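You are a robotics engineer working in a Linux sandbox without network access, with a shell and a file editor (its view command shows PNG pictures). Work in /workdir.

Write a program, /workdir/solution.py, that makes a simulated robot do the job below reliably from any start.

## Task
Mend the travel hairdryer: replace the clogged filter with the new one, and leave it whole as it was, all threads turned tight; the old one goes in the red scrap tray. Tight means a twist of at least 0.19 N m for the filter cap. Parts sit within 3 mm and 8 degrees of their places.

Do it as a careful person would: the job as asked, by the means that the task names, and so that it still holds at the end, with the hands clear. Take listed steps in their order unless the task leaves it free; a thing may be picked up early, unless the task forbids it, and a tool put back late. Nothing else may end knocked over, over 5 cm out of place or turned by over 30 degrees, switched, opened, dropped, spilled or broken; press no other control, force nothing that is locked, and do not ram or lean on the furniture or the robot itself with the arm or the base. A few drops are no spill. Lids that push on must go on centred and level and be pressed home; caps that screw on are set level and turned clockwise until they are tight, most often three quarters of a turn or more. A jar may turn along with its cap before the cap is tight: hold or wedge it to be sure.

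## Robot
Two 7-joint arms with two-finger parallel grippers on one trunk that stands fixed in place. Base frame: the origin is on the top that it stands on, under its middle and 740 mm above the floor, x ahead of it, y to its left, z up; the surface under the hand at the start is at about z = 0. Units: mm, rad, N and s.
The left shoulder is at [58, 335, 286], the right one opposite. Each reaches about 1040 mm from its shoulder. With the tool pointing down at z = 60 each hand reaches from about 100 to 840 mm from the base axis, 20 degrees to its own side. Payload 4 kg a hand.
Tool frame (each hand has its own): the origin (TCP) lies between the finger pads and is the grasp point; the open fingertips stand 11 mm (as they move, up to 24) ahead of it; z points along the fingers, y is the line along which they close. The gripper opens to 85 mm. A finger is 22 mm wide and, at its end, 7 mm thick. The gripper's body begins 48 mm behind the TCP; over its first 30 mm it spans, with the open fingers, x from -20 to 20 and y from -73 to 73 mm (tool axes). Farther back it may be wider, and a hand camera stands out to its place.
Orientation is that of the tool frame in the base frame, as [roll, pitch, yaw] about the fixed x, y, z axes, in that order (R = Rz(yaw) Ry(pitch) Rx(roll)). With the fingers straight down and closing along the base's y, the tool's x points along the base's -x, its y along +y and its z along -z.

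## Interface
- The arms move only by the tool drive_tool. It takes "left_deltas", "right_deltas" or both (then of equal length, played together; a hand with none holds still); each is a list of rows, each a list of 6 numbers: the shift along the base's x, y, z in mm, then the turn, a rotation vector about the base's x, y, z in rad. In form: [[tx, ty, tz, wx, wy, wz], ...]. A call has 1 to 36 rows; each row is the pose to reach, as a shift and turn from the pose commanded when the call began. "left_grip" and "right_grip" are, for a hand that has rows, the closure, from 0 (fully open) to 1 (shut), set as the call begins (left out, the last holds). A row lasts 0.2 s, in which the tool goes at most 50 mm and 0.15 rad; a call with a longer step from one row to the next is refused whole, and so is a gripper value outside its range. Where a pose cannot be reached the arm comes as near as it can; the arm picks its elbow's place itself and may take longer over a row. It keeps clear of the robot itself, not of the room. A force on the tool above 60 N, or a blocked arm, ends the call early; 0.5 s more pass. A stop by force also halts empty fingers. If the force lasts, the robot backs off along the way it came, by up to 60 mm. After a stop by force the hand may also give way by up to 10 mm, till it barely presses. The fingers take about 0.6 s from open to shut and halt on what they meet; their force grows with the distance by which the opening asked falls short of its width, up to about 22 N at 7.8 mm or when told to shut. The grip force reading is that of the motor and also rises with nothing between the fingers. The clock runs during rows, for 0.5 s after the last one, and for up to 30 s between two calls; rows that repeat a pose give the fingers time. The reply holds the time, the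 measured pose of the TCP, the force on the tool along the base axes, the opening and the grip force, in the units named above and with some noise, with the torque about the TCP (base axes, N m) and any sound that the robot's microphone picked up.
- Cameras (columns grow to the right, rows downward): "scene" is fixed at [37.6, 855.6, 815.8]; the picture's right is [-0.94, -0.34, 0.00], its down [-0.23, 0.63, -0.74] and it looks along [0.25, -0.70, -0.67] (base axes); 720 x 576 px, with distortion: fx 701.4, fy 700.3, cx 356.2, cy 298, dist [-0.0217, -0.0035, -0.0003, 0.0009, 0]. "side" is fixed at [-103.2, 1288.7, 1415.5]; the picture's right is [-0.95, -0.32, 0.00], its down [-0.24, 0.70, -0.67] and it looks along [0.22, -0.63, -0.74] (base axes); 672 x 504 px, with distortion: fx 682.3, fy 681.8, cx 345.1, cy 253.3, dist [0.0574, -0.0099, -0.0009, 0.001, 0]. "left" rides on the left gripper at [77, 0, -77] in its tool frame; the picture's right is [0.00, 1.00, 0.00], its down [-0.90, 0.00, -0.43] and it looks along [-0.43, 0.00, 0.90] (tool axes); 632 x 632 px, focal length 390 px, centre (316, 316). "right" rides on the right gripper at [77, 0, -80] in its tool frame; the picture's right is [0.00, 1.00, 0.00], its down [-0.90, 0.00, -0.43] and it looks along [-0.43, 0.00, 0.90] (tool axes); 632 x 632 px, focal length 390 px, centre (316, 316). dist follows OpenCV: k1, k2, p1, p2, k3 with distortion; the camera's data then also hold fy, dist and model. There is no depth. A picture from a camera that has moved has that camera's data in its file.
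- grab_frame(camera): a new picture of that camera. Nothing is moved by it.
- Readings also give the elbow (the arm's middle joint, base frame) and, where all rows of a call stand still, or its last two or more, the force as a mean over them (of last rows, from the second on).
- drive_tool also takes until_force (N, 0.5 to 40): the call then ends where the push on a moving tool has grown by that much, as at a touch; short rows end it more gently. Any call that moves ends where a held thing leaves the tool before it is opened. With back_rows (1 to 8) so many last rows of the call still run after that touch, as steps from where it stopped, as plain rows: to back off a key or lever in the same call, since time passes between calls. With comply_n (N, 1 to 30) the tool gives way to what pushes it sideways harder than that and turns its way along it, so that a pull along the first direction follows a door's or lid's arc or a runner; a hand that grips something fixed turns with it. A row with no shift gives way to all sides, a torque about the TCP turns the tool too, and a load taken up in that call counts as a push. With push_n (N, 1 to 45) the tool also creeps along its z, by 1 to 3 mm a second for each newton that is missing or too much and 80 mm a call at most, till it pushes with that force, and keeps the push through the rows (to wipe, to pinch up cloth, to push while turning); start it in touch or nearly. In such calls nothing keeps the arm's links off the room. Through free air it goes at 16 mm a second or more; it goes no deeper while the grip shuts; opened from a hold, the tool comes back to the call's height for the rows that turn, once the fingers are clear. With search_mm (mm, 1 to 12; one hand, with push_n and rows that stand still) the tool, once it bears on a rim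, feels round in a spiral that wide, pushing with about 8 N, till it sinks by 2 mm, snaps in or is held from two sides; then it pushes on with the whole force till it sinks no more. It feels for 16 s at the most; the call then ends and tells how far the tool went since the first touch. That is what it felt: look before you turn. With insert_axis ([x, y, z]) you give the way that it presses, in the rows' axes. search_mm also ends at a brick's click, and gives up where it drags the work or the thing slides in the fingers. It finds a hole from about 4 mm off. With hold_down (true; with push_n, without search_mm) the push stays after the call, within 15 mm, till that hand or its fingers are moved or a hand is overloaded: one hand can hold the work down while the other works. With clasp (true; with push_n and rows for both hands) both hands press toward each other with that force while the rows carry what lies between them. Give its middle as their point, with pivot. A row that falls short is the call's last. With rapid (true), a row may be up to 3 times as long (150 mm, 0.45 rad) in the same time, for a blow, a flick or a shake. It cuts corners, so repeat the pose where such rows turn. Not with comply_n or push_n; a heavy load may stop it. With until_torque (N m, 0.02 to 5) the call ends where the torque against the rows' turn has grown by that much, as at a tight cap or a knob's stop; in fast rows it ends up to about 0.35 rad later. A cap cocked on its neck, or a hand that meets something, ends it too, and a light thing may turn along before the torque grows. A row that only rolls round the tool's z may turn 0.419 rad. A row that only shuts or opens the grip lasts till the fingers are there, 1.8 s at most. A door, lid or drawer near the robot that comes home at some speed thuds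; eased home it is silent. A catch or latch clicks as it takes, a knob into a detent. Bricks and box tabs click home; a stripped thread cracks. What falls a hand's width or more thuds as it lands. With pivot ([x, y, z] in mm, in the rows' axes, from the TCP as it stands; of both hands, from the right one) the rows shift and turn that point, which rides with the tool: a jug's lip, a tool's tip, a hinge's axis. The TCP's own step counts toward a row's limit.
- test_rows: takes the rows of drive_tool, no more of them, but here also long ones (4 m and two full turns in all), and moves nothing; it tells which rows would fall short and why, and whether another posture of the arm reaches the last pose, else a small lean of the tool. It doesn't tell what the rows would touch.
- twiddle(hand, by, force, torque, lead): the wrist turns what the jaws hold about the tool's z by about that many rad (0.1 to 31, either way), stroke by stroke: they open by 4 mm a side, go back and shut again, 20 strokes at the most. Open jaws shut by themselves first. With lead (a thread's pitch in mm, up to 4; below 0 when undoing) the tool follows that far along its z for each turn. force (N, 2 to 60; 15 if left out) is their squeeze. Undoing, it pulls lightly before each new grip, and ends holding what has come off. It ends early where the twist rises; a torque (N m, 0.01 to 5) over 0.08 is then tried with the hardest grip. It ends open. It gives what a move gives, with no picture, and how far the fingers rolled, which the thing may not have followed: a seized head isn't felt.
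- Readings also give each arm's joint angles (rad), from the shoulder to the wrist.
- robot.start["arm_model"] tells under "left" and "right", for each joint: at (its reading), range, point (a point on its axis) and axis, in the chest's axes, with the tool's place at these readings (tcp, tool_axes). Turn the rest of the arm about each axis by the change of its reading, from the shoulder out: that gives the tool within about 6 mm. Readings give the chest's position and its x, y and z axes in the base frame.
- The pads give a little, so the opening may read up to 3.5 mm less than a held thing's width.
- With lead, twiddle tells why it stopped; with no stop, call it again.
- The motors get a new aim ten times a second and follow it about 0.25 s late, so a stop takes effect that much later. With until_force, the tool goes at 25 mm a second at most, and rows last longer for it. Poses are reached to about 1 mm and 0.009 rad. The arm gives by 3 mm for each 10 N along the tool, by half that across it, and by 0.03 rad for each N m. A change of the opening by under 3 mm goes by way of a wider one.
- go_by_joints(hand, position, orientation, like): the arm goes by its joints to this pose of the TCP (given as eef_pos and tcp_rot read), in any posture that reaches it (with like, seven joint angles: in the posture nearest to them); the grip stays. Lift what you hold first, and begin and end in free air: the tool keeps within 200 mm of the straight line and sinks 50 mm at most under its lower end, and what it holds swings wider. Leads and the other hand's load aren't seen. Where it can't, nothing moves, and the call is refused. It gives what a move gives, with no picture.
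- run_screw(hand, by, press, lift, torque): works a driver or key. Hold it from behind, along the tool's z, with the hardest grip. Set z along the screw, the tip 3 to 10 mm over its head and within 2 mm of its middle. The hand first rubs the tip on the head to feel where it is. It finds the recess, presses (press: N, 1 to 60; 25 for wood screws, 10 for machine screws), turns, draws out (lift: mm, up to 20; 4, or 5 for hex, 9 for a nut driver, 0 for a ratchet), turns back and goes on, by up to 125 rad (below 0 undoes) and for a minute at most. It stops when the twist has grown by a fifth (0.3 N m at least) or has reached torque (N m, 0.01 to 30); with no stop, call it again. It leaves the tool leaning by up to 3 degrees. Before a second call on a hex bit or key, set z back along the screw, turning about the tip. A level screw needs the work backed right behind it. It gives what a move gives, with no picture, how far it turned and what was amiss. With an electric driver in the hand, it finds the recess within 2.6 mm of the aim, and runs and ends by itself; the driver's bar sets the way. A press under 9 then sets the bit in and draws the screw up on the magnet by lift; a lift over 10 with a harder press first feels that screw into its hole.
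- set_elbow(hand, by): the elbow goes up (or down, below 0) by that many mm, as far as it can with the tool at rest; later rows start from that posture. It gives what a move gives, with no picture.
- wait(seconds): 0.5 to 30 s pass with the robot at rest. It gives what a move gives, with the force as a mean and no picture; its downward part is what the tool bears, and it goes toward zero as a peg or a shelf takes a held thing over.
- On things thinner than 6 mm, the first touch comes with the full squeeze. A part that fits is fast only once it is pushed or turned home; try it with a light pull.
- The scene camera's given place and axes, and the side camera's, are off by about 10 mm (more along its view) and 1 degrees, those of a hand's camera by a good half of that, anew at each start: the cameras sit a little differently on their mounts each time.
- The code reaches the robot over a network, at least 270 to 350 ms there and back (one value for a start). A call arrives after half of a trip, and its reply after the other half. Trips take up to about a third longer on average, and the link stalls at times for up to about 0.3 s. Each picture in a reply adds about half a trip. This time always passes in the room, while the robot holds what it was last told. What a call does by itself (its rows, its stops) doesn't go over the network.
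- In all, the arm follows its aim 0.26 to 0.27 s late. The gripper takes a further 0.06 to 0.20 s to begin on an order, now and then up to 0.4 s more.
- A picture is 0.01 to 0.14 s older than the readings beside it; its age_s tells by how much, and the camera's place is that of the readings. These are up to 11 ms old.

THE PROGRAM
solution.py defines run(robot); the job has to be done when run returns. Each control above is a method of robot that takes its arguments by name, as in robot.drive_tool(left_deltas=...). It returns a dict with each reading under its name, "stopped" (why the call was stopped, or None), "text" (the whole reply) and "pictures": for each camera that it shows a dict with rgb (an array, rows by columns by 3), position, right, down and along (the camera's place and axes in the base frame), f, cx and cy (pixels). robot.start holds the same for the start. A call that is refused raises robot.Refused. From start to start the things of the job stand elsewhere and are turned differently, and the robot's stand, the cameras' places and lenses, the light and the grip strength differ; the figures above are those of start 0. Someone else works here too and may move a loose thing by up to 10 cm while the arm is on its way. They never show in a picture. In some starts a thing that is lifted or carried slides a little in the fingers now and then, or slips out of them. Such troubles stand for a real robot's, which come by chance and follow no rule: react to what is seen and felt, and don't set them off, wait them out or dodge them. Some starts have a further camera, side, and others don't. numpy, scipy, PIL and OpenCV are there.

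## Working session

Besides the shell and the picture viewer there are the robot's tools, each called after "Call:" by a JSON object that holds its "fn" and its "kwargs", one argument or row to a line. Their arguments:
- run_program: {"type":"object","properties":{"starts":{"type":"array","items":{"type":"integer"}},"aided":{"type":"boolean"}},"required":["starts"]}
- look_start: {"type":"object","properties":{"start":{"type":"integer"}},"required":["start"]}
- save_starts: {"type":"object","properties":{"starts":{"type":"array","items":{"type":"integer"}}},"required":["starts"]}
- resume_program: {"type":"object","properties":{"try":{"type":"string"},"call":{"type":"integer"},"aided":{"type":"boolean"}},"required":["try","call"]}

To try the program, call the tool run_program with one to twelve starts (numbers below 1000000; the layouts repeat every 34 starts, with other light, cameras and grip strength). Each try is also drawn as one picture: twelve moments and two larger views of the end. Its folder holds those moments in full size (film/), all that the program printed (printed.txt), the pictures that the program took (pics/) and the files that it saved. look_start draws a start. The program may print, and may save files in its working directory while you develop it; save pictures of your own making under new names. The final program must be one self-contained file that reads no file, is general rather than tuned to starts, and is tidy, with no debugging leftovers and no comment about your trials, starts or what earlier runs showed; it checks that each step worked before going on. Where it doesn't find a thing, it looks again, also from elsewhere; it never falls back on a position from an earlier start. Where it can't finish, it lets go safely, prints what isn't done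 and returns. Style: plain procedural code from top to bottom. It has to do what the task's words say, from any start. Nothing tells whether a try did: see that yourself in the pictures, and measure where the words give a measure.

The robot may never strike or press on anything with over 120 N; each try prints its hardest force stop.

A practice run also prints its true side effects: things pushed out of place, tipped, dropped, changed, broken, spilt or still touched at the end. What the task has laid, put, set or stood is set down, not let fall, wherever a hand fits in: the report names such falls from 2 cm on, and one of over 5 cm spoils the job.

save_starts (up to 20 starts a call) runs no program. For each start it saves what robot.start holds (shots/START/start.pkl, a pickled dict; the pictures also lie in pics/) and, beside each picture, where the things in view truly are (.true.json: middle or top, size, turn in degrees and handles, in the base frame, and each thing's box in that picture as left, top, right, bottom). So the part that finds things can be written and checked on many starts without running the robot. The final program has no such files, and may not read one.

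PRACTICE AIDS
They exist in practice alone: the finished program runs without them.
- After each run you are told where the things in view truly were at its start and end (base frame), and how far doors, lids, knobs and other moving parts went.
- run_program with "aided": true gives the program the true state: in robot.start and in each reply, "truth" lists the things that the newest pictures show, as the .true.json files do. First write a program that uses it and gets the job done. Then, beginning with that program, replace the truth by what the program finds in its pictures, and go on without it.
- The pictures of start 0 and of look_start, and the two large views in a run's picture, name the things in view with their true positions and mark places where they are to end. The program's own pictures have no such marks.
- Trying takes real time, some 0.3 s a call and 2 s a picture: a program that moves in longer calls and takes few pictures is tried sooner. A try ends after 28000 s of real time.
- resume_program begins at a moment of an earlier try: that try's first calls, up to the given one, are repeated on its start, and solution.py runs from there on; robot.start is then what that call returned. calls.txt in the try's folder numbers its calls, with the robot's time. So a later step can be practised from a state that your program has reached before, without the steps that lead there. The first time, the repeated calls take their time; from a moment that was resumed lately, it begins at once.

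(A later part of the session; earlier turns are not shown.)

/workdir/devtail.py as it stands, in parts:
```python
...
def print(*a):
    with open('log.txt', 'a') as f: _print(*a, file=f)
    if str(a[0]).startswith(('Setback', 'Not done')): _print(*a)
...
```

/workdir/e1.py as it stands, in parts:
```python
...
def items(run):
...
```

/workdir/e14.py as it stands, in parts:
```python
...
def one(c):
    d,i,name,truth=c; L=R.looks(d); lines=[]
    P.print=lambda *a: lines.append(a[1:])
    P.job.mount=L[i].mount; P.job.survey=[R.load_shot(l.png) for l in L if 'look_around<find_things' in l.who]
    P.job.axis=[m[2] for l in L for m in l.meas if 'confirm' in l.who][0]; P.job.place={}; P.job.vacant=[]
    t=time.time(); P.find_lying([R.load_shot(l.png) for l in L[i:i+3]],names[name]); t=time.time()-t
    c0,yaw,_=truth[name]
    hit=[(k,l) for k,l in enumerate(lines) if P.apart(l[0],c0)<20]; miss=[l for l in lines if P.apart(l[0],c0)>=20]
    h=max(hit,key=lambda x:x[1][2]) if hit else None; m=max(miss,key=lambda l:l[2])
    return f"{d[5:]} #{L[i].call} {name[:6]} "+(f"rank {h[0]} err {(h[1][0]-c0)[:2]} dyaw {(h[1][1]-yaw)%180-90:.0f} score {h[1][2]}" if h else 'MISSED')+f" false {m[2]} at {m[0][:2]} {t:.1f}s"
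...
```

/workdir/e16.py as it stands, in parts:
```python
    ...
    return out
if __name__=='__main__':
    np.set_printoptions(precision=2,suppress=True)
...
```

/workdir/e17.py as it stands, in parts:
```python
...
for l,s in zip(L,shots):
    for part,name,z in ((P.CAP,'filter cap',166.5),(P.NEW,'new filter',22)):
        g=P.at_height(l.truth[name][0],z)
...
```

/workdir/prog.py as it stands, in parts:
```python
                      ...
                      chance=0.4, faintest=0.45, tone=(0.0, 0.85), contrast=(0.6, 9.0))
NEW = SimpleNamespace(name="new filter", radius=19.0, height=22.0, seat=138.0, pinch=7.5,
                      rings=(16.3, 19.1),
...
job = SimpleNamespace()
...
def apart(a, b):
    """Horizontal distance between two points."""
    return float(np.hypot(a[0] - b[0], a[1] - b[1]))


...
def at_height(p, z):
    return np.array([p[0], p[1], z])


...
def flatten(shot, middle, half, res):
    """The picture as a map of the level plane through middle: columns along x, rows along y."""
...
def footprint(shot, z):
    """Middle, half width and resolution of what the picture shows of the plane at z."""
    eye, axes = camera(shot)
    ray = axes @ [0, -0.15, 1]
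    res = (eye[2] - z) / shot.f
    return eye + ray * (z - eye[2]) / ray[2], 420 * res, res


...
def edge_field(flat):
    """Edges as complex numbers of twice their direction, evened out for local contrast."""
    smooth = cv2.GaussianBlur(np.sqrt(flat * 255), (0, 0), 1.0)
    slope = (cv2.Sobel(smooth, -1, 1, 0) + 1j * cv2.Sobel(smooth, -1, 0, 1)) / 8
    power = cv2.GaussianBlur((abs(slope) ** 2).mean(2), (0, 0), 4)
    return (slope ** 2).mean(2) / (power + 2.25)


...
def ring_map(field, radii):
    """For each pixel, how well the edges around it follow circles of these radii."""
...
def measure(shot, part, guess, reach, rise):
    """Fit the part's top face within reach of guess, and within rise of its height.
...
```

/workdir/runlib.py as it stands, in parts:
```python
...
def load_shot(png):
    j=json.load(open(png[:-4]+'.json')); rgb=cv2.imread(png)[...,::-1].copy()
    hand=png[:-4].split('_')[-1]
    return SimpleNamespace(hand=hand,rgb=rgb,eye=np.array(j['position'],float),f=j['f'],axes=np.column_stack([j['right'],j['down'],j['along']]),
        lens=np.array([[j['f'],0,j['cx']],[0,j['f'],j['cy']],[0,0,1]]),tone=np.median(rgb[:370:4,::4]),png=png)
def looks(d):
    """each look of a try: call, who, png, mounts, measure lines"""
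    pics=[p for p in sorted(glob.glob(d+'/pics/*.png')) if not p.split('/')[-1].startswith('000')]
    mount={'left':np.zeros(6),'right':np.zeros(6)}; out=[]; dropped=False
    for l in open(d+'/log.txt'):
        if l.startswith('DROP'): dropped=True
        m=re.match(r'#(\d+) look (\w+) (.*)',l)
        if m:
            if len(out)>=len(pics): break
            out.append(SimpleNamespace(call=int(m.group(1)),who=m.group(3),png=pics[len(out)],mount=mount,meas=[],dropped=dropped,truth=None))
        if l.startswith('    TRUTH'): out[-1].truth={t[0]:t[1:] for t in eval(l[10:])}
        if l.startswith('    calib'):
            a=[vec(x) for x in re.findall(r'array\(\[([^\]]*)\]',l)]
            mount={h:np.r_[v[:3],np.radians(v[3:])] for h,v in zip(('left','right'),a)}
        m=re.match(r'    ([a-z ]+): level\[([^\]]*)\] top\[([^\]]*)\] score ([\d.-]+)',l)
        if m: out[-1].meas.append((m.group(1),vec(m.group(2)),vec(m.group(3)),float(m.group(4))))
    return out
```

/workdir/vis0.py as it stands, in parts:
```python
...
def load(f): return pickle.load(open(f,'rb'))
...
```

View /workdir/my/allscenes.png

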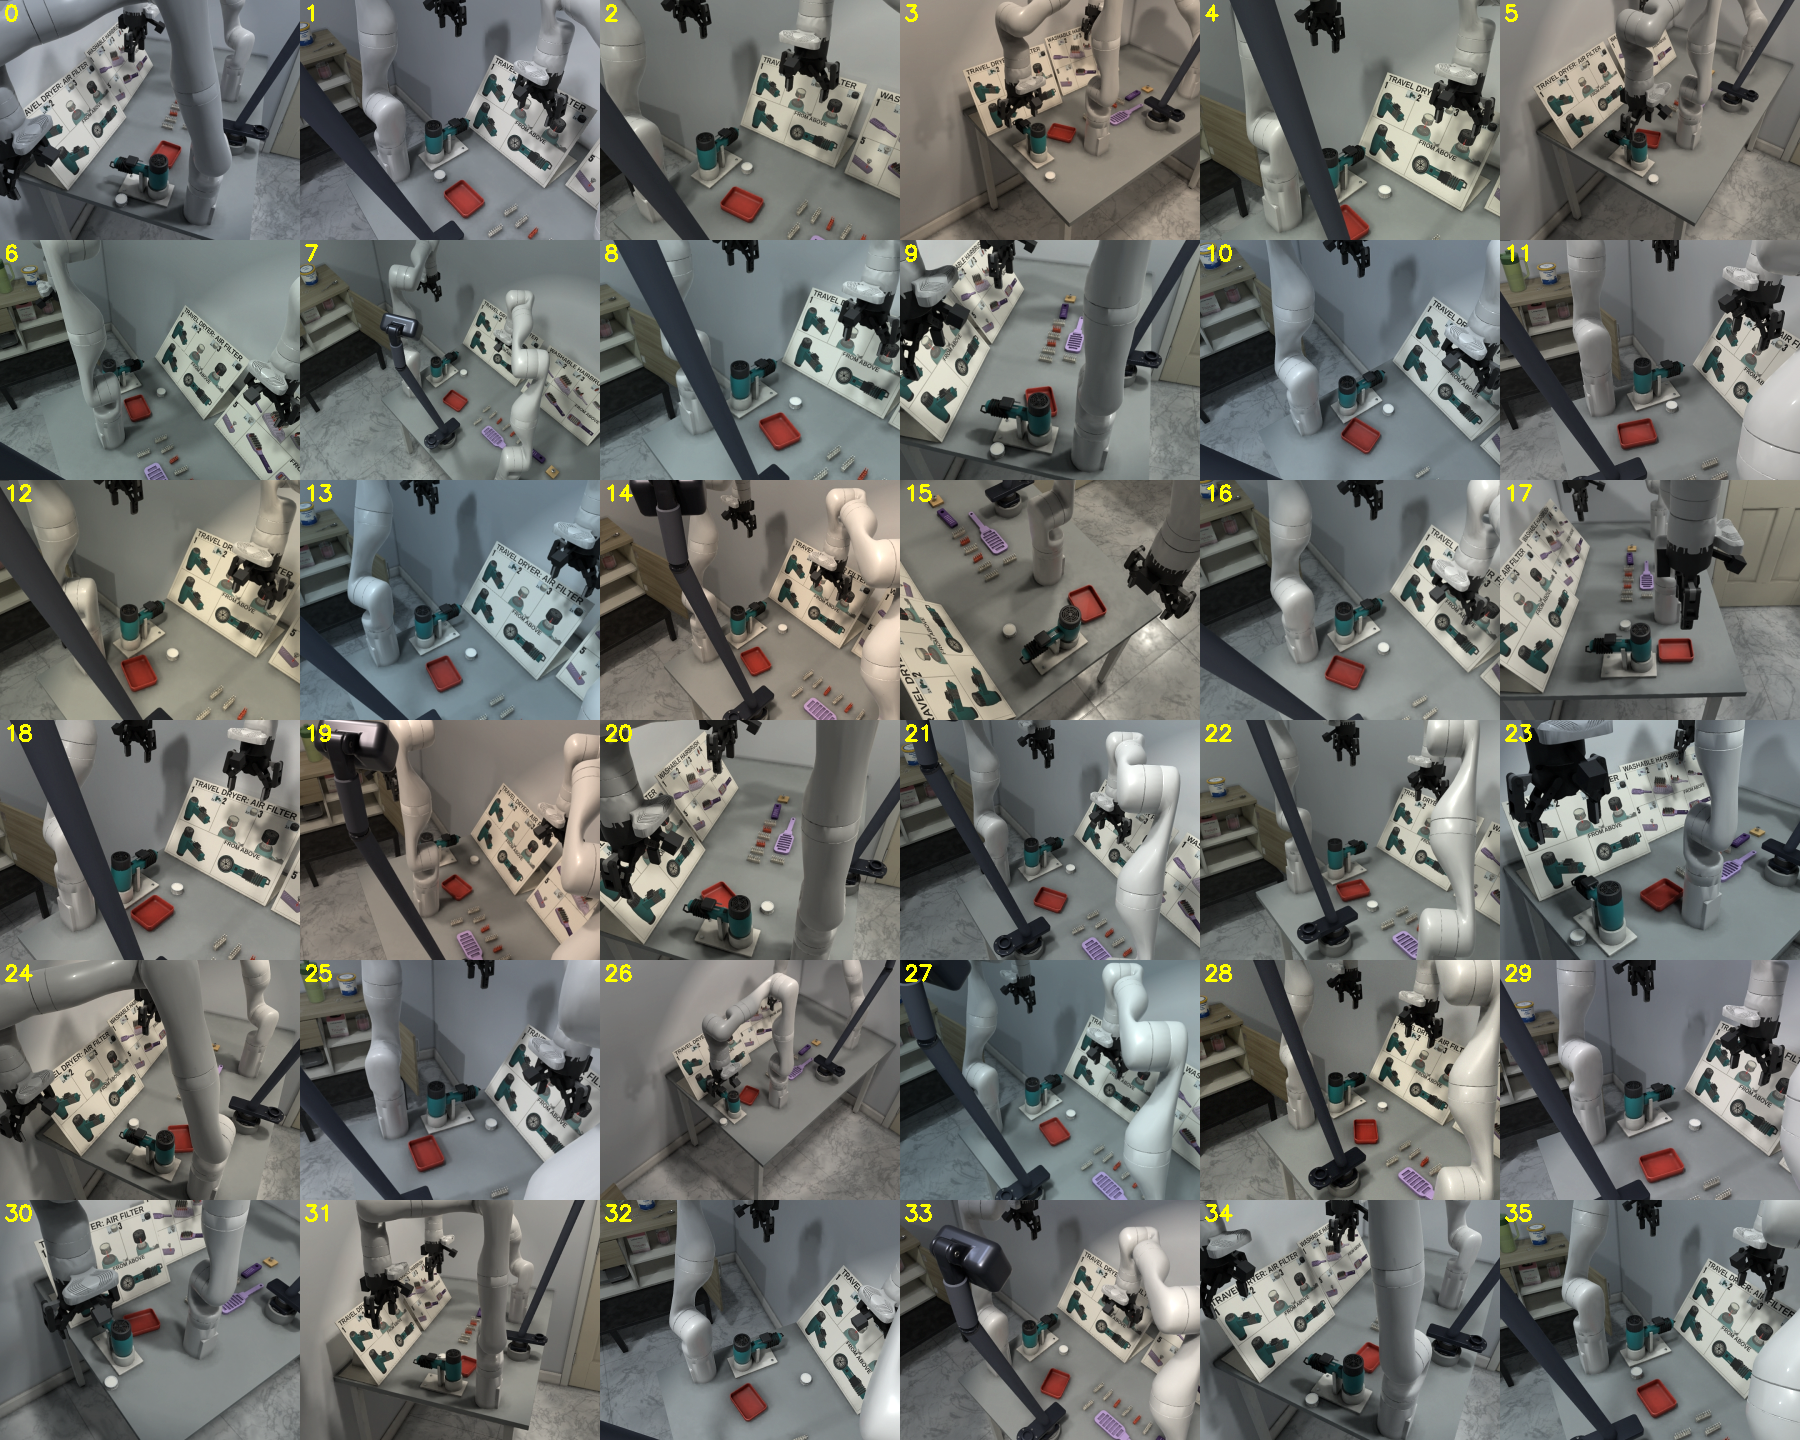

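```bash
cd /workdir && cat > e18.py <<'EOF'
import sys, glob, os, pickle, numpy as np, json
from multiprocessing import Pool
from runlib import *
import prog as P, cv2
cv2.setNumThreads(1)
np.set_printoptions(precision=2, suppress=True, linewidth=200)
def truth(s):
    T={}
    for f in glob.glob(f'shots/{s%34}/pics/*.true.json'):
        j=json.load(open(f))
        for t in (j if isinstance(j,list) else j.get('things',j)): T[t['name']]=t.get('centre')
    return T
def work(d):
    s=int(d.split('start')[1]); T=truth(s)
    P.job.mount={h:np.zeros(6) for h in P.HANDS}; P.job.place={}; P.job.vacant=[]
    L=[l for l in looks(d) if 'look_around<find_things' in l.who][:4]
    out=[]
    for i,l in enumerate(L):
        shot=load_shot(l.png)
        for part,name,z in ((P.CAP,'filter cap',166.5),(P.NEW,'new filter',22)):
            middle,half,res=P.footprint(shot,z)
            scores=P.ring_map(P.edge_field(P.flatten(shot,middle,half,res)),np.array(part.rings)/res)
            n=len(scores)//2
            for k in range(5):
                row,col=np.unravel_index(scores.argmax(),scores.shape); sc=scores.max()
                cv2.circle(scores,(int(col),int(row)),int(part.radius/res),0,-1)
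                m=P.measure(shot,part,middle+[(col-n)*res,(row-n)*res,0],3,0)
                out.append(dict(d=d,i=i,part=name,k=k,raw=sc,true=P.apart(m.level,T[name])<20,level=m.level,score=m.score,oval=m.oval,wires=m.wires,tone=m.tone,contrast=m.contrast,topz=m.top[2]))
    return out
if __name__=='__main__':
    ds=[]; seen=set()
    for d in sorted(glob.glob('runs/0*_start*'))[::-1]:
        s=int(d.split('start')[1])
        if int(d[5:8])>=12 and s not in seen and os.path.exists(d+'/log.txt') and any('look_around<find_things' in l.who for l in looks(d)): ds.append(d); seen.add(s)
    print(len(ds))
    R=sum(Pool(os.cpu_count()).map(work,ds),[])
    pickle.dump(R,open('my/e18.pkl','wb'))
EOF
nproc; time python e18.py; python - <<'EOF'
import pickle,numpy as np
R=pickle.load(open('/workdir/my/e18.pkl','rb'))
ds=sorted({r['d'] for r in R},key=lambda d:int(d.split('start')[1]))
for d in ds:
    t=[r for r in R if r['d']==d and r['part']=='filter cap' and r['true']]
    f=sorted([r for r in R if r['d']==d and r['part']=='filter cap' and not r['true'] and r['tone']<0.85],key=lambda r:-r['score'])[:1]
    print(d[5:],' | '.join('%d %.2f/%.2f o%.2f'%(r['i'],r['score'],r['raw'],r['oval']) for r in t),'   FALSE',' '.join('%.2f/%.2f o%.2f t%.2f %s'%(r['score'],r['raw'],r['oval'],r['tone'],np.round(r['level'][:2])) for r in f))
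EOF
```

```text
2
33
022_start1 0 0.79/0.70 o0.03 | 1 0.94/0.81 o0.01 | 2 0.83/0.81 o0.01 | 3 0.64/0.73 o0.08    FALSE 0.76/0.68 o0.02 t0.50 [401. 135.]
018_start2 0 0.81/0.72 o0.02 | 1 0.94/0.76 o0.00 | 2 0.83/0.78 o0.02 | 3 0.48/0.51 o0.07    FALSE 0.49/0.36 o0.07 t0.34 [116.  39.]
014_start5 1 0.72/0.77 o0.00 | 2 0.95/0.83 o0.00 | 3 0.85/0.75 o0.01    FALSE 0.66/0.56 o0.05 t0.48 [422. 442.]
022_start6 1 0.63/0.72 o0.01 | 2 0.93/0.78 o0.00 | 3 0.81/0.70 o0.00    FALSE 0.66/0.57 o0.15 t0.52 [409. 443.]
022_start7 0 0.63/0.57 o0.12 | 1 0.74/0.68 o0.10 | 2 0.41/0.43 o0.04    FALSE 0.51/0.35 o0.25 t0.66 [375. 306.]
013_start8 0 0.66/0.60 o0.09 | 1 0.92/0.69 o0.00    FALSE 0.71/0.60 o0.02 t0.29 [207. 283.]
013_start9 0 0.77/0.74 o0.02 | 1 0.92/0.84 o0.02 | 2 0.81/0.83 o0.01 | 3 0.56/0.68 o0.03    FALSE 0.51/0.38 o0.08 t0.65 [377. 289.]
018_start10 0 0.80/0.75 o0.01 | 1 0.95/0.86 o0.01 | 2 0.83/0.82 o0.01 | 3 0.60/0.69 o0.06    FALSE 0.47/0.33 o0.08 t0.45 [356. 427.]
022_start12 0 0.82/0.78 o0.02 | 1 0.97/0.84 o0.01 | 2 0.84/0.78 o0.01 | 3 0.65/0.69 o0.06    FALSE 0.54/0.42 o0.01 t0.07 [118.  90.]
013_start13 0 0.75/0.73 o0.01 | 1 0.90/0.80 o0.00 | 2 0.79/0.77 o0.00 | 3 0.53/0.56 o0.06    FALSE 0.66/0.64 o0.04 t0.50 [420. 125.]
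018_start14 0 0.82/0.79 o0.01 | 1 0.93/0.84 o0.01 | 2 0.82/0.80 o0.01 | 3 0.61/0.73 o0.08    FALSE 0.55/0.38 o0.07 t0.10 [127.  98.]
013_start15 1 0.71/0.78 o0.01 | 2 0.97/0.86 o0.00 | 3 0.81/0.72 o0.01    FALSE 0.65/0.52 o0.21 t0.53 [334. 471.]
018_start16 0 0.60/0.61 o0.01 | 1 0.83/0.76 o0.01 | 2 0.60/0.66 o0.01 | 3 0.47/0.42 o0.04    FALSE 0.51/0.36 o0.21 t0.14 [186. 347.]
018_start18 0 0.66/0.64 o0.01 | 1 0.87/0.79 o0.01 | 2 0.67/0.72 o0.00 | 3 0.53/0.57 o0.06    FALSE 0.49/0.38 o0.08 t0.09 [118.  91.]
022_start19 1 0.53/0.53 o0.15 | 2 0.94/0.81 o0.00 | 3 0.84/0.68 o0.00    FALSE 0.70/0.60 o0.08 t0.54 [413. 453.]
014_start20 0 0.66/0.61 o0.01 | 1 0.86/0.71 o0.01 | 2 0.44/0.46 o0.04    FALSE 0.42/0.36 o0.16 t0.54 [271. 246.]
017_start21 0 0.79/0.76 o0.01 | 1 0.97/0.85 o0.01 | 2 0.86/0.81 o0.01 | 3 0.59/0.71 o0.00    FALSE 0.50/0.31 o0.19 t0.57 [383. 293.]
014_start22 0 0.57/0.55 o0.10 | 1 0.72/0.69 o0.01 | 2 0.50/0.58 o0.00 | 3 0.49/0.39 o0.06    FALSE 0.44/0.38 o0.12 t0.44 [441. 251.]
014_start23 1 0.67/0.72 o0.02 | 2 0.96/0.85 o0.00 | 3 0.84/0.75 o0.00    FALSE 0.64/0.52 o0.22 t0.45 [324. 467.]
018_start24 0 0.77/0.75 o0.00 | 1 0.89/0.83 o0.02 | 2 0.76/0.77 o0.01 | 3 0.57/0.68 o0.08    FALSE 0.55/0.40 o0.25 t0.70 [358. 296.]
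018_start25 0 0.67/0.66 o0.01 | 1 0.88/0.78 o0.00 | 2 0.70/0.73 o0.01 | 3 0.50/0.52 o0.02    FALSE 0.54/0.47 o0.18 t0.74 [457. 187.]
022_start26 1 0.69/0.77 o0.01 | 2 0.95/0.83 o0.00 | 3 0.85/0.75 o0.01    FALSE 0.62/0.50 o0.06 t0.45 [304. 467.]
017_start27 0 0.82/0.75 o0.01 | 1 0.93/0.78 o0.00 | 2 0.56/0.54 o0.03    FALSE 0.51/0.36 o0.25 t0.15 [-252.  269.]
017_start28 0 0.67/0.67 o0.02 | 1 0.85/0.79 o0.01 | 2 0.69/0.74 o0.01 | 3 0.52/0.58 o0.09    FALSE 0.51/0.35 o0.21 t0.13 [187. 347.]
017_start29 0 0.66/0.67 o0.00 | 1 0.89/0.80 o0.01 | 2 0.71/0.73 o0.00 | 3 0.57/0.61 o0.07    FALSE 0.54/0.38 o0.21 t0.11 [185. 348.]
018_start30 1 0.65/0.75 o0.02 | 2 0.91/0.79 o0.00 | 3 0.82/0.72 o0.00    FALSE 0.67/0.52 o0.17 t0.54 [293. 465.]
017_start31 0 0.78/0.73 o0.02 | 1 0.91/0.80 o0.00 | 2 0.82/0.77 o0.00 | 3 0.66/0.68 o0.07    FALSE 0.54/0.35 o0.05 t0.58 [387. 287.]
017_start32 0 0.75/0.65 o0.02 | 1 0.90/0.74 o0.01 | 2 0.75/0.71 o0.01 | 3 0.53/0.57 o0.05    FALSE 0.49/0.36 o0.08 t0.12 [128.  86.]
018_start33 0 0.70/0.65 o0.01 | 1 0.87/0.75 o0.02 | 2 0.78/0.75 o0.02 | 3 0.54/0.57 o0.13    FALSE 0.70/0.68 o0.03 t0.62 [425. 139.]
017_start41 0 0.77/0.71 o0.00 | 1 0.89/0.80 o0.00 | 2 0.79/0.79 o0.01 | 3 0.62/0.67 o0.06    FALSE 0.52/0.38 o0.15 t0.11 [126.  91.]
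017_start43 0 0.82/0.77 o0.01 | 1 0.94/0.86 o0.01 | 2 0.84/0.85 o0.01 | 3 0.59/0.73 o0.07    FALSE 0.53/0.37 o0.07 t0.54 [380. 287.]
017_start49 1 0.71/0.76 o0.01 | 2 0.99/0.84 o0.00 | 3 0.88/0.74 o0.01    FALSE 0.61/0.53 o0.08 t0.47 [399. 450.]
017_start57 1 0.56/0.68 o0.00 | 2 0.93/0.79 o0.00 | 3 0.76/0.68 o0.01    FALSE 0.66/0.52 o0.24 t0.60 [326. 465.]
real	0m49.469s
user	1m24.889s
sys	0m3.273s
```

```bash
cd /workdir && cat > e19.py <<'EOF'
import sys, pickle, numpy as np
from runlib import *
import prog as P, cv2
np.set_printoptions(precision=2, suppress=True, linewidth=200)
R=pickle.load(open('my/e18.pkl','rb'))
P.job.mount={h:np.zeros(6) for h in P.HANDS}
tiles=[]
for d in ('runs/022_start7','runs/013_start8','runs/014_start22','runs/022_start19','runs/018_start16'):
    L=[l for l in looks(d) if 'look_around<find_things' in l.who][:4]
    for r in R:
        if r['d']==d and r['part']=='filter cap' and (r['true'] or r['score']>0.69) :
            shot=load_shot(L[r['i']].png)
            s=''
            for rise in (0,12,25):
                m=P.measure(shot,P.CAP,r['level'],3,rise); s+=' | %.2f o%.2f z%.0f'%(m.score,m.oval,m.top[2])
            print(d,r['i'],r['level'],s)
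            f=P.flatten(shot,r['level'],35,0.3); tiles.append(np.uint8(np.clip(f[...,::-1]*255/np.percentile(f,95),0,255)))
while len(tiles)%5: tiles.append(tiles[0]*0)
cv2.imwrite('my/t.png',np.vstack([np.hstack(tiles[i:i+5]) for i in range(0,len(tiles),5)]))
EOF
python e19.py
```

```text
runs/022_start7 0 [207.54 303.78 166.5 ]  | 0.63 o0.12 z190 | 0.65 o0.10 z200 | 0.66 o0.09 z209
runs/022_start7 1 [211.64 310.23 166.5 ]  | 0.74 o0.09 z157 | 0.82 o0.01 z155 | 0.82 o0.01 z155
runs/022_start7 2 [198.98 318.49 166.5 ]  | 0.41 o0.03 z169 | 0.50 o0.11 z190 | 0.51 o0.15 z190
runs/013_start8 0 [196.01 309.67 166.5 ]  | 0.66 o0.08 z190 | 0.72 o0.02 z192 | 0.72 o0.02 z192
runs/013_start8 1 [195.66 295.61 166.5 ]  | 0.92 o0.00 z190 | 0.92 o0.00 z191 | 0.92 o0.00 z191
runs/013_start8 2 [207.23 283.3  166.5 ]  | 0.72 o0.02 z190 | 0.73 o0.00 z194 | 0.73 o0.00 z194
runs/014_start22 0 [201.86 305.4  166.5 ]  | 0.59 o0.06 z190 | 0.63 o0.04 z201 | 0.65 o0.08 z211
runs/014_start22 1 [204.96 304.48 166.5 ]  | 0.72 o0.01 z165 | 0.72 o0.01 z165 | 0.72 o0.01 z165
runs/014_start22 2 [203.7  306.87 166.5 ]  | 0.50 o0.00 z166 | 0.57 o0.16 z177 | 0.57 o0.01 z198
runs/014_start22 3 [154.31 259.49 166.5 ]  | 0.76 o0.08 z141 | 0.82 o0.08 z126 | 0.90 o0.08 z110
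runs/014_start22 3 [199.19 305.08 166.5 ]  | 0.49 o0.06 z190 | 0.52 o0.06 z200 | 0.56 o0.09 z205
runs/022_start19 1 [162.8  563.24 166.5 ]  | 0.54 o0.15 z158 | 0.54 o0.15 z157 | 0.54 o0.15 z158
runs/022_start19 2 [154.63 561.46 166.5 ]  | 0.94 o0.00 z173 | 0.94 o0.00 z173 | 0.94 o0.00 z173
runs/022_start19 2 [412.88 453.09 166.5 ]  | 0.70 o0.08 z139 | 0.72 o0.14 z126 | 0.73 o0.21 z113
runs/022_start19 3 [151.8  559.49 166.5 ]  | 0.84 o0.00 z176 | 0.84 o0.00 z176 | 0.84 o0.00 z176
runs/018_start16 0 [202.89 304.16 166.5 ]  | 0.60 o0.01 z170 | 0.64 o0.11 z200 | 0.68 o0.09 z211
runs/018_start16 1 [202.98 304.16 166.5 ]  | 0.82 o0.01 z171 | 0.82 o0.01 z171 | 0.82 o0.01 z171
runs/018_start16 2 [203.73 304.18 166.5 ]  | 0.60 o0.01 z173 | 0.60 o0.01 z173 | 0.60 o0.01 z173
runs/018_start16 3 [196.58 313.93 166.5 ]  | 0.47 o0.04 z190 | 0.50 o0.09 z200 | 0.51 o0.10 z205
```

View /workdir/my/t.png

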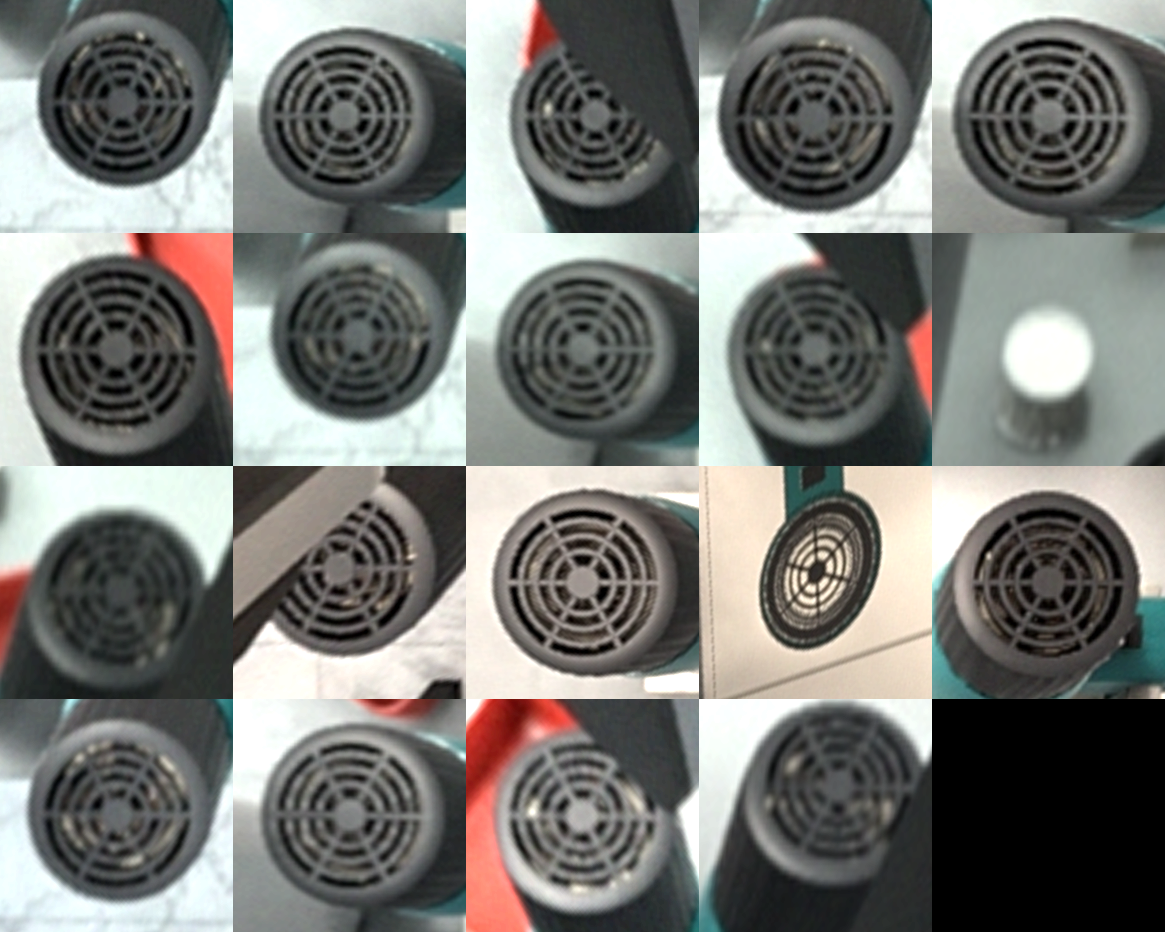

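```bash
cd /workdir && cat > e20.py <<'EOF'
import sys, glob, os, pickle, numpy as np, json
from multiprocessing import Pool
from runlib import *
import prog as P, cv2
from e18 import truth
cv2.setNumThreads(1)
def work(a):
    d,seed=a
    s=int(d.split('start')[1]); T=truth(s); rng=np.random.default_rng(seed*100+s)
    P.job.mount={h:(np.r_[rng.normal(0,[3,3,8]),rng.normal(0,0.008,3)] if seed else np.zeros(6)) for h in P.HANDS}; P.job.place={}; P.job.vacant=[]
    L=[l for l in looks(d) if 'look_around<find_things' in l.who][:4]
    out=[]; sg=rng.uniform(0.3,0.8); gain=rng.uniform(0.6,1.0)
    for i,l in enumerate(L):
        shot=load_shot(l.png)
        if seed:
            shot.rgb=np.uint8(np.clip(cv2.GaussianBlur(np.float32(shot.rgb),(0,0),sg)*gain+rng.normal(0,1.5,shot.rgb.shape),0,255)); shot.tone*=gain
        for part,name,z in ((P.CAP,'filter cap',166.5),(P.NEW,'new filter',22)):
            middle,half,res=P.footprint(shot,z)
            scores=P.ring_map(P.edge_field(P.flatten(shot,middle,half,res)),np.array(part.rings)/res)
            n=len(scores)//2
            for k in range(5):
                row,col=np.unravel_index(scores.argmax(),scores.shape); sc=scores.max()
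                cv2.circle(scores,(int(col),int(row)),int(part.radius/res),0,-1)
                for rise in (0,15):
                    m=P.measure(shot,part,middle+[(col-n)*res,(row-n)*res,0],3,rise)
                    out.append(dict(d=d,seed=seed,rise=rise,i=i,part=name,k=k,raw=sc,true=P.apart(m.level,T[name])<35,level=m.level,score=m.score,oval=m.oval,wires=m.wires,tone=m.tone,contrast=m.contrast,topz=m.top[2]))
    return out
if __name__=='__main__':
    ds=sorted({r['d'] for r in pickle.load(open('my/e18.pkl','rb'))})
    R=sum(Pool(2).map(work,[(d,seed) for d in ds for seed in (0,1,2)]),[])
    pickle.dump(R,open('my/e20.pkl','wb'))
EOF
time python e20.py
cat > e21.py <<'EOF'
import pickle,numpy as np, prog as P, collections
R=pickle.load(open('my/e20.pkl','rb'))
G=collections.defaultdict(list)
for r in R: G[r['part'],r['rise'],r['d'],r['seed']].append(r)
for name,part in (('filter cap',P.CAP),('new filter',P.NEW)):
  for rise in (0,15):
    for oval in (0.08,0.15,1):
      for near in (20,28):
        T=[];F=[]
        for (n,ri,d,seed),rs in G.items():
            if n!=name or ri!=rise: continue
            c=[r for r in rs if r['score']>part.chance+0.05 and r['oval']<oval and r['wires']<0.55 and part.tone[0]<=r['tone']<part.tone[1] and part.contrast[0]<=r['contrast']<part.contrast[1]]
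            t=f=0
            for a in c:
                e=sum(max([r['score']-part.chance for r in c if r['i']==i and P.apart(r['level'],a['level'])<near],default=0) for i in range(4))
                if a['true']: t=max(t,e)
                else: f=max(f,e)
            T.append(t);F.append(f)
        T=np.array(T);F=np.array(F)
        print(name,'rise',rise,'oval',oval,'near',near,'true lowest',np.round(np.sort(T)[:8],2),'false highest',np.round(np.sort(F)[-5:],2),'missed',(T<=0.45).sum(),'wrong',((F>T)&(F>0.45)).sum(),'of',len(T))
EOF
python e21.py
```

```text
filter cap rise 0 oval 0.08 near 20 true lowest [0.   0.   0.16 0.2  0.23 0.24 0.24 0.37] false highest [0.29 0.3  0.3  0.36 0.36] missed 10 wrong 0 of 99
filter cap rise 0 oval 0.08 near 28 true lowest [0.   0.   0.2  0.23 0.24 0.25 0.37 0.4 ] false highest [0.29 0.3  0.3  0.36 0.36] missed 10 wrong 0 of 99
filter cap rise 0 oval 0.15 near 20 true lowest [0.32 0.33 0.4  0.42 0.43 0.46 0.53 0.57] false highest [0.3  0.3  0.31 0.36 0.36] missed 5 wrong 0 of 99
filter cap rise 0 oval 0.15 near 28 true lowest [0.4  0.42 0.42 0.43 0.46 0.52 0.53 0.57] false highest [0.3  0.3  0.31 0.36 0.36] missed 4 wrong 0 of 99
filter cap rise 0 oval 1 near 20 true lowest [0.32 0.33 0.4  0.42 0.43 0.46 0.57 0.61] false highest [0.3  0.3  0.31 0.36 0.36] missed 5 wrong 0 of 99
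filter cap rise 0 oval 1 near 28 true lowest [0.4  0.42 0.42 0.43 0.46 0.52 0.61 0.61] false highest [0.3  0.31 0.36 0.36 0.36] missed 4 wrong 0 of 99
filter cap rise 15 oval 0.08 near 20 true lowest [0.12 0.33 0.36 0.37 0.4  0.42 0.44 0.5 ] false highest [0.31 0.31 0.35 0.36 0.36] missed 7 wrong 0 of 99
filter cap rise 15 oval 0.08 near 28 true lowest [0.12 0.33 0.36 0.37 0.44 0.5  0.52 0.53] false highest [0.31 0.31 0.35 0.36 0.36] missed 5 wrong 0 of 99
filter cap rise 15 oval 0.15 near 20 true lowest [0.4  0.44 0.46 0.5  0.52 0.56 0.58 0.61] false highest [0.31 0.32 0.35 0.36 0.36] missed 2 wrong 0 of 99
filter cap rise 15 oval 0.15 near 28 true lowest [0.44 0.46 0.52 0.53 0.56 0.58 0.58 0.61] false highest [0.31 0.32 0.35 0.36 0.36] missed 1 wrong 0 of 99
filter cap rise 15 oval 1 near 20 true lowest [0.46 0.49 0.5  0.5  0.61 0.62 0.64 0.65] false highest [0.32 0.33 0.35 0.36 0.36] missed 0 wrong 0 of 99
filter cap rise 15 oval 1 near 28 true lowest [0.46 0.5  0.58 0.61 0.62 0.62 0.64 0.65] false highest [0.33 0.35 0.35 0.36 0.36] missed 0 wrong 0 of 99
new filter rise 0 oval 0.08 near 20 true lowest [1.64 1.69 1.69 1.7  1.7  1.71 1.72 1.74] false highest [0.19 0.23 0.25 0.32 0.42] missed 0 wrong 0 of 99
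new filter rise 0 oval 0.08 near 28 true lowest [1.64 1.69 1.7  1.7  1.71 1.72 1.74 1.76] false highest [0.19 0.23 0.25 0.32 0.42] missed 0 wrong 0 of 99
new filter rise 0 oval 0.15 near 20 true lowest [1.64 1.69 1.69 1.7  1.7  1.71 1.72 1.74] false highest [0.25 0.25 0.25 0.32 0.42] missed 0 wrong 0 of 99
new filter rise 0 oval 0.15 near 28 true lowest [1.64 1.69 1.7  1.7  1.71 1.72 1.74 1.76] false highest [0.25 0.25 0.25 0.32 0.42] missed 0 wrong 0 of 99
new filter rise 0 oval 1 near 20 true lowest [1.64 1.69 1.69 1.7  1.7  1.72 1.74 1.78] false highest [0.26 0.32 0.33 0.36 0.42] missed 0 wrong 0 of 99
new filter rise 0 oval 1 near 28 true lowest [1.64 1.69 1.7  1.7  1.72 1.74 1.78 1.82] false highest [0.26 0.32 0.33 0.36 0.42] missed 0 wrong 0 of 99
new filter rise 15 oval 0.08 near 20 true lowest [1.64 1.69 1.69 1.7  1.7  1.72 1.74 1.76] false highest [0.23 0.25 0.25 0.38 0.41] missed 0 wrong 0 of 99
new filter rise 15 oval 0.08 near 28 true lowest [1.64 1.69 1.7  1.7  1.72 1.74 1.76 1.77] false highest [0.23 0.25 0.25 0.38 0.41] missed 0 wrong 0 of 99
new filter rise 15 oval 0.15 near 20 true lowest [1.64 1.69 1.69 1.7  1.7  1.72 1.74 1.76] false highest [0.25 0.25 0.26 0.38 0.41] missed 0 wrong 0 of 99
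new filter rise 15 oval 0.15 near 28 true lowest [1.64 1.69 1.7  1.7  1.72 1.74 1.76 1.77] false highest [0.25 0.25 0.26 0.38 0.41] missed 0 wrong 0 of 99
new filter rise 15 oval 1 near 20 true lowest [1.64 1.69 1.69 1.7  1.7  1.72 1.74 1.78] false highest [0.28 0.3  0.33 0.38 0.41] missed 0 wrong 0 of 99
new filter rise 15 oval 1 near 28 true lowest [1.64 1.69 1.7  1.7  1.72 1.74 1.78 1.82] false highest [0.28 0.3  0.33 0.38 0.41] missed 0 wrong 0 of 99
real	3m15.017s
user	5m54.397s
sys	0m11.801s
```

```bash
cd /workdir && python - <<'EOF'
import pickle,numpy as np
R=pickle.load(open('my/e20.pkl','rb'))
for n in ('filter cap','new filter'):
    w=np.array([r['wires'] for r in R if r['part']==n and r['true'] and r['rise']==15 and r['score']>0.45])
    print(n,np.percentile(w,[0,5,50,90,95,99,100]).round(2))
EOF
cat e15.py | head -50; cat e16.py | head -50
```

```text
filter cap [-0.03  0.07  0.35  0.43  0.44  0.47  0.49]
new filter [-0.2  -0.01  0.    0.02  0.04  0.22  0.25]
import numpy as np, prog as P, runlib as R
for d,calls in (('runs/019_start1',range(236,244)),('runs/019_start12',range(184,190)),('runs/018_start6',range(92,98)),('runs/019_start12',range(244,249))):
    for lk in R.looks(d):
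        if lk.call in calls and 'confirm' in lk.who:
            P.job.mount=lk.mount; sh=R.load_shot(lk.png); g=lk.meas[0][2]
            a=P.measure(sh,P.CAP,P.at_height(g,31.5),20,12); b=P.measure(sh,P.UNDERSIDE['cap'],P.at_height(g,2),20,12)
            print(d,lk.call,np.round(a.top,1),round(a.score,2),np.round(b.top,1),round(b.score,2),round(b.oval,2))
import glob,sys,numpy as np,copy
from multiprocessing import Pool
import prog as P, runlib as R
def one(d):
    out=[]
    for lk in R.looks(d):
        if not lk.meas or 'confirm' not in lk.who or lk.meas[-1][0]!='cap' or lk.dropped: continue
        name,level,top,sc=lk.meas[-1]
        if level[2]>100: continue
        P.job.mount=lk.mount; sh=R.load_shot(lk.png)
        far=sh.eye[2]>250; a=P.measure(sh,P.CAP,level,20 if far else 12,12 if far else 6); b=P.measure(sh,P.UNDERSIDE['cap'],P.at_height(level,2),20 if far else 12,12 if far else 6)
        out.append((d[5:],lk.call,far,a.score,b.score,b.score/a.score,b.top[2]))
    return out
if __name__=='__main__':
    np.set_printoptions(precision=2,suppress=True)
    res=sum(Pool(2).map(one,sorted(glob.glob('runs/01[347]_*'))),[])
    for far in (True,False):
        g=np.array([r[3:] for r in res if r[2]==far]); print(len(g)); print(np.percentile(g,[0,5,50,95,100],axis=0))
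    print([(r[0],r[1],np.array(r[3:])) for r in res if r[6]<16 and r[5]>0.6])
```

```bash
cd /workdir && cat > e22.py <<'EOF'
import glob,sys,numpy as np,collections,pickle
from multiprocessing import Pool
import prog as P, runlib as R, cv2
cv2.setNumThreads(1)
PART={p.name:p for p in (P.CAP,P.NEW,P.OLD,P.WELL)}
def one(d):
    out=[]
    for lk in R.looks(d):
        if lk.dropped: continue
        P.job.mount=lk.mount; sh=None
        for name,level,top,sc in lk.meas:
            sh=sh or R.load_shot(lk.png)
            if name=='empty well':
                for n in ('cap','new filter'):
                    part=PART[n]; a=P.measure(sh,part,P.at_height(level,part.seat+part.height+5),16,10); out.append((d[5:],lk.call,'well as '+n,lk.who.split('<')[1],a.score,a.wires,a.oval))
            else:
                a=P.measure(sh,PART[name],top,4,2)
                out.append((d[5:],lk.call,name+(' high' if top[2]>100 else ' low'),lk.who.split('<')[1],a.score,a.wires,a.oval))
    return out
if __name__=='__main__':
    np.set_printoptions(precision=2,suppress=True)
    res=sum(Pool(2).map(one,sorted(glob.glob('runs/01[347]_*'))),[])
    pickle.dump(res,open('my/e22.pkl','wb'))
    G=collections.defaultdict(list)
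    for r in res: G[r[2],r[3]].append(r[4:])
    for k in sorted(G):
        g=np.array(G[k]); print(k,len(g),'score',np.percentile(g[:,0],[0,5,50,100]),'wires',np.percentile(g[:,1],[0,50,95,100]),'oval',g[:,2].max().round(2))
EOF
time python e22.py
```

```text
('cap high', 'bring_over_neck') 71 score [1.18 1.29 1.47 1.82] wires [0.23 0.29 0.32 0.34] oval 0.03
('cap high', 'calibrate_on') 144 score [1.09 1.18 1.4  1.75] wires [0.23 0.31 0.36 0.38] oval 0.02
('cap high', 'check_seated') 35 score [0.97 1.   1.11 1.31] wires [0.26 0.36 0.39 0.41] oval 0.01
('cap high', 'confirm') 72 score [1.3  1.33 1.46 1.67] wires [0.27 0.3  0.34 0.35] oval 0.01
('cap low', 'calibrate_on') 4 score [0.67 0.67 0.71 0.74] wires [0.25 0.26 0.33 0.34] oval 0.01
('cap low', 'confirm') 79 score [0.06 0.75 1.04 1.67] wires [-0.01  0.32  0.42  0.43] oval 0.09
('clogged filter high', 'confirm') 72 score [1.72 1.85 1.98 2.26] wires [0.2  0.25 0.28 0.28] oval 0.01
('clogged filter low', 'scrap_old_filter') 35 score [1.83 1.87 1.95 2.07] wires [0.15 0.21 0.24 0.25] oval 0.02
('new filter high', 'bring_over_neck') 106 score [1.11 1.16 1.48 1.84] wires [-0.2  -0.    0.16  0.26] oval 0.05
('new filter high', 'check_seated') 35 score [1.57 1.64 1.78 1.91] wires [-0.05  0.    0.03  0.05] oval 0.01
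('new filter high', 'fit_new_filter') 9 score [1.51 1.51 1.66 1.7 ] wires [-0.06 -0.01  0.03  0.04] oval 0.01
('new filter low', 'calibrate_on') 8 score [1.67 1.68 1.76 1.89] wires [0.   0.   0.01 0.01] oval 0.01
('new filter low', 'confirm') 92 score [0.16 1.52 1.77 2.16] wires [-0.22  0.01  0.09  0.17] oval 0.03
('well as cap', 'bring_over_neck') 35 score [1.29 1.31 1.39 1.45] wires [0.87 0.9  0.91 0.91] oval 0.02
('well as new filter', 'bring_over_neck') 35 score [1.03 1.06 1.1  1.36] wires [0.42 0.88 0.89 0.9 ] oval 0.22
real	1m19.159s
user	2m10.964s
sys	0m4.809s
```

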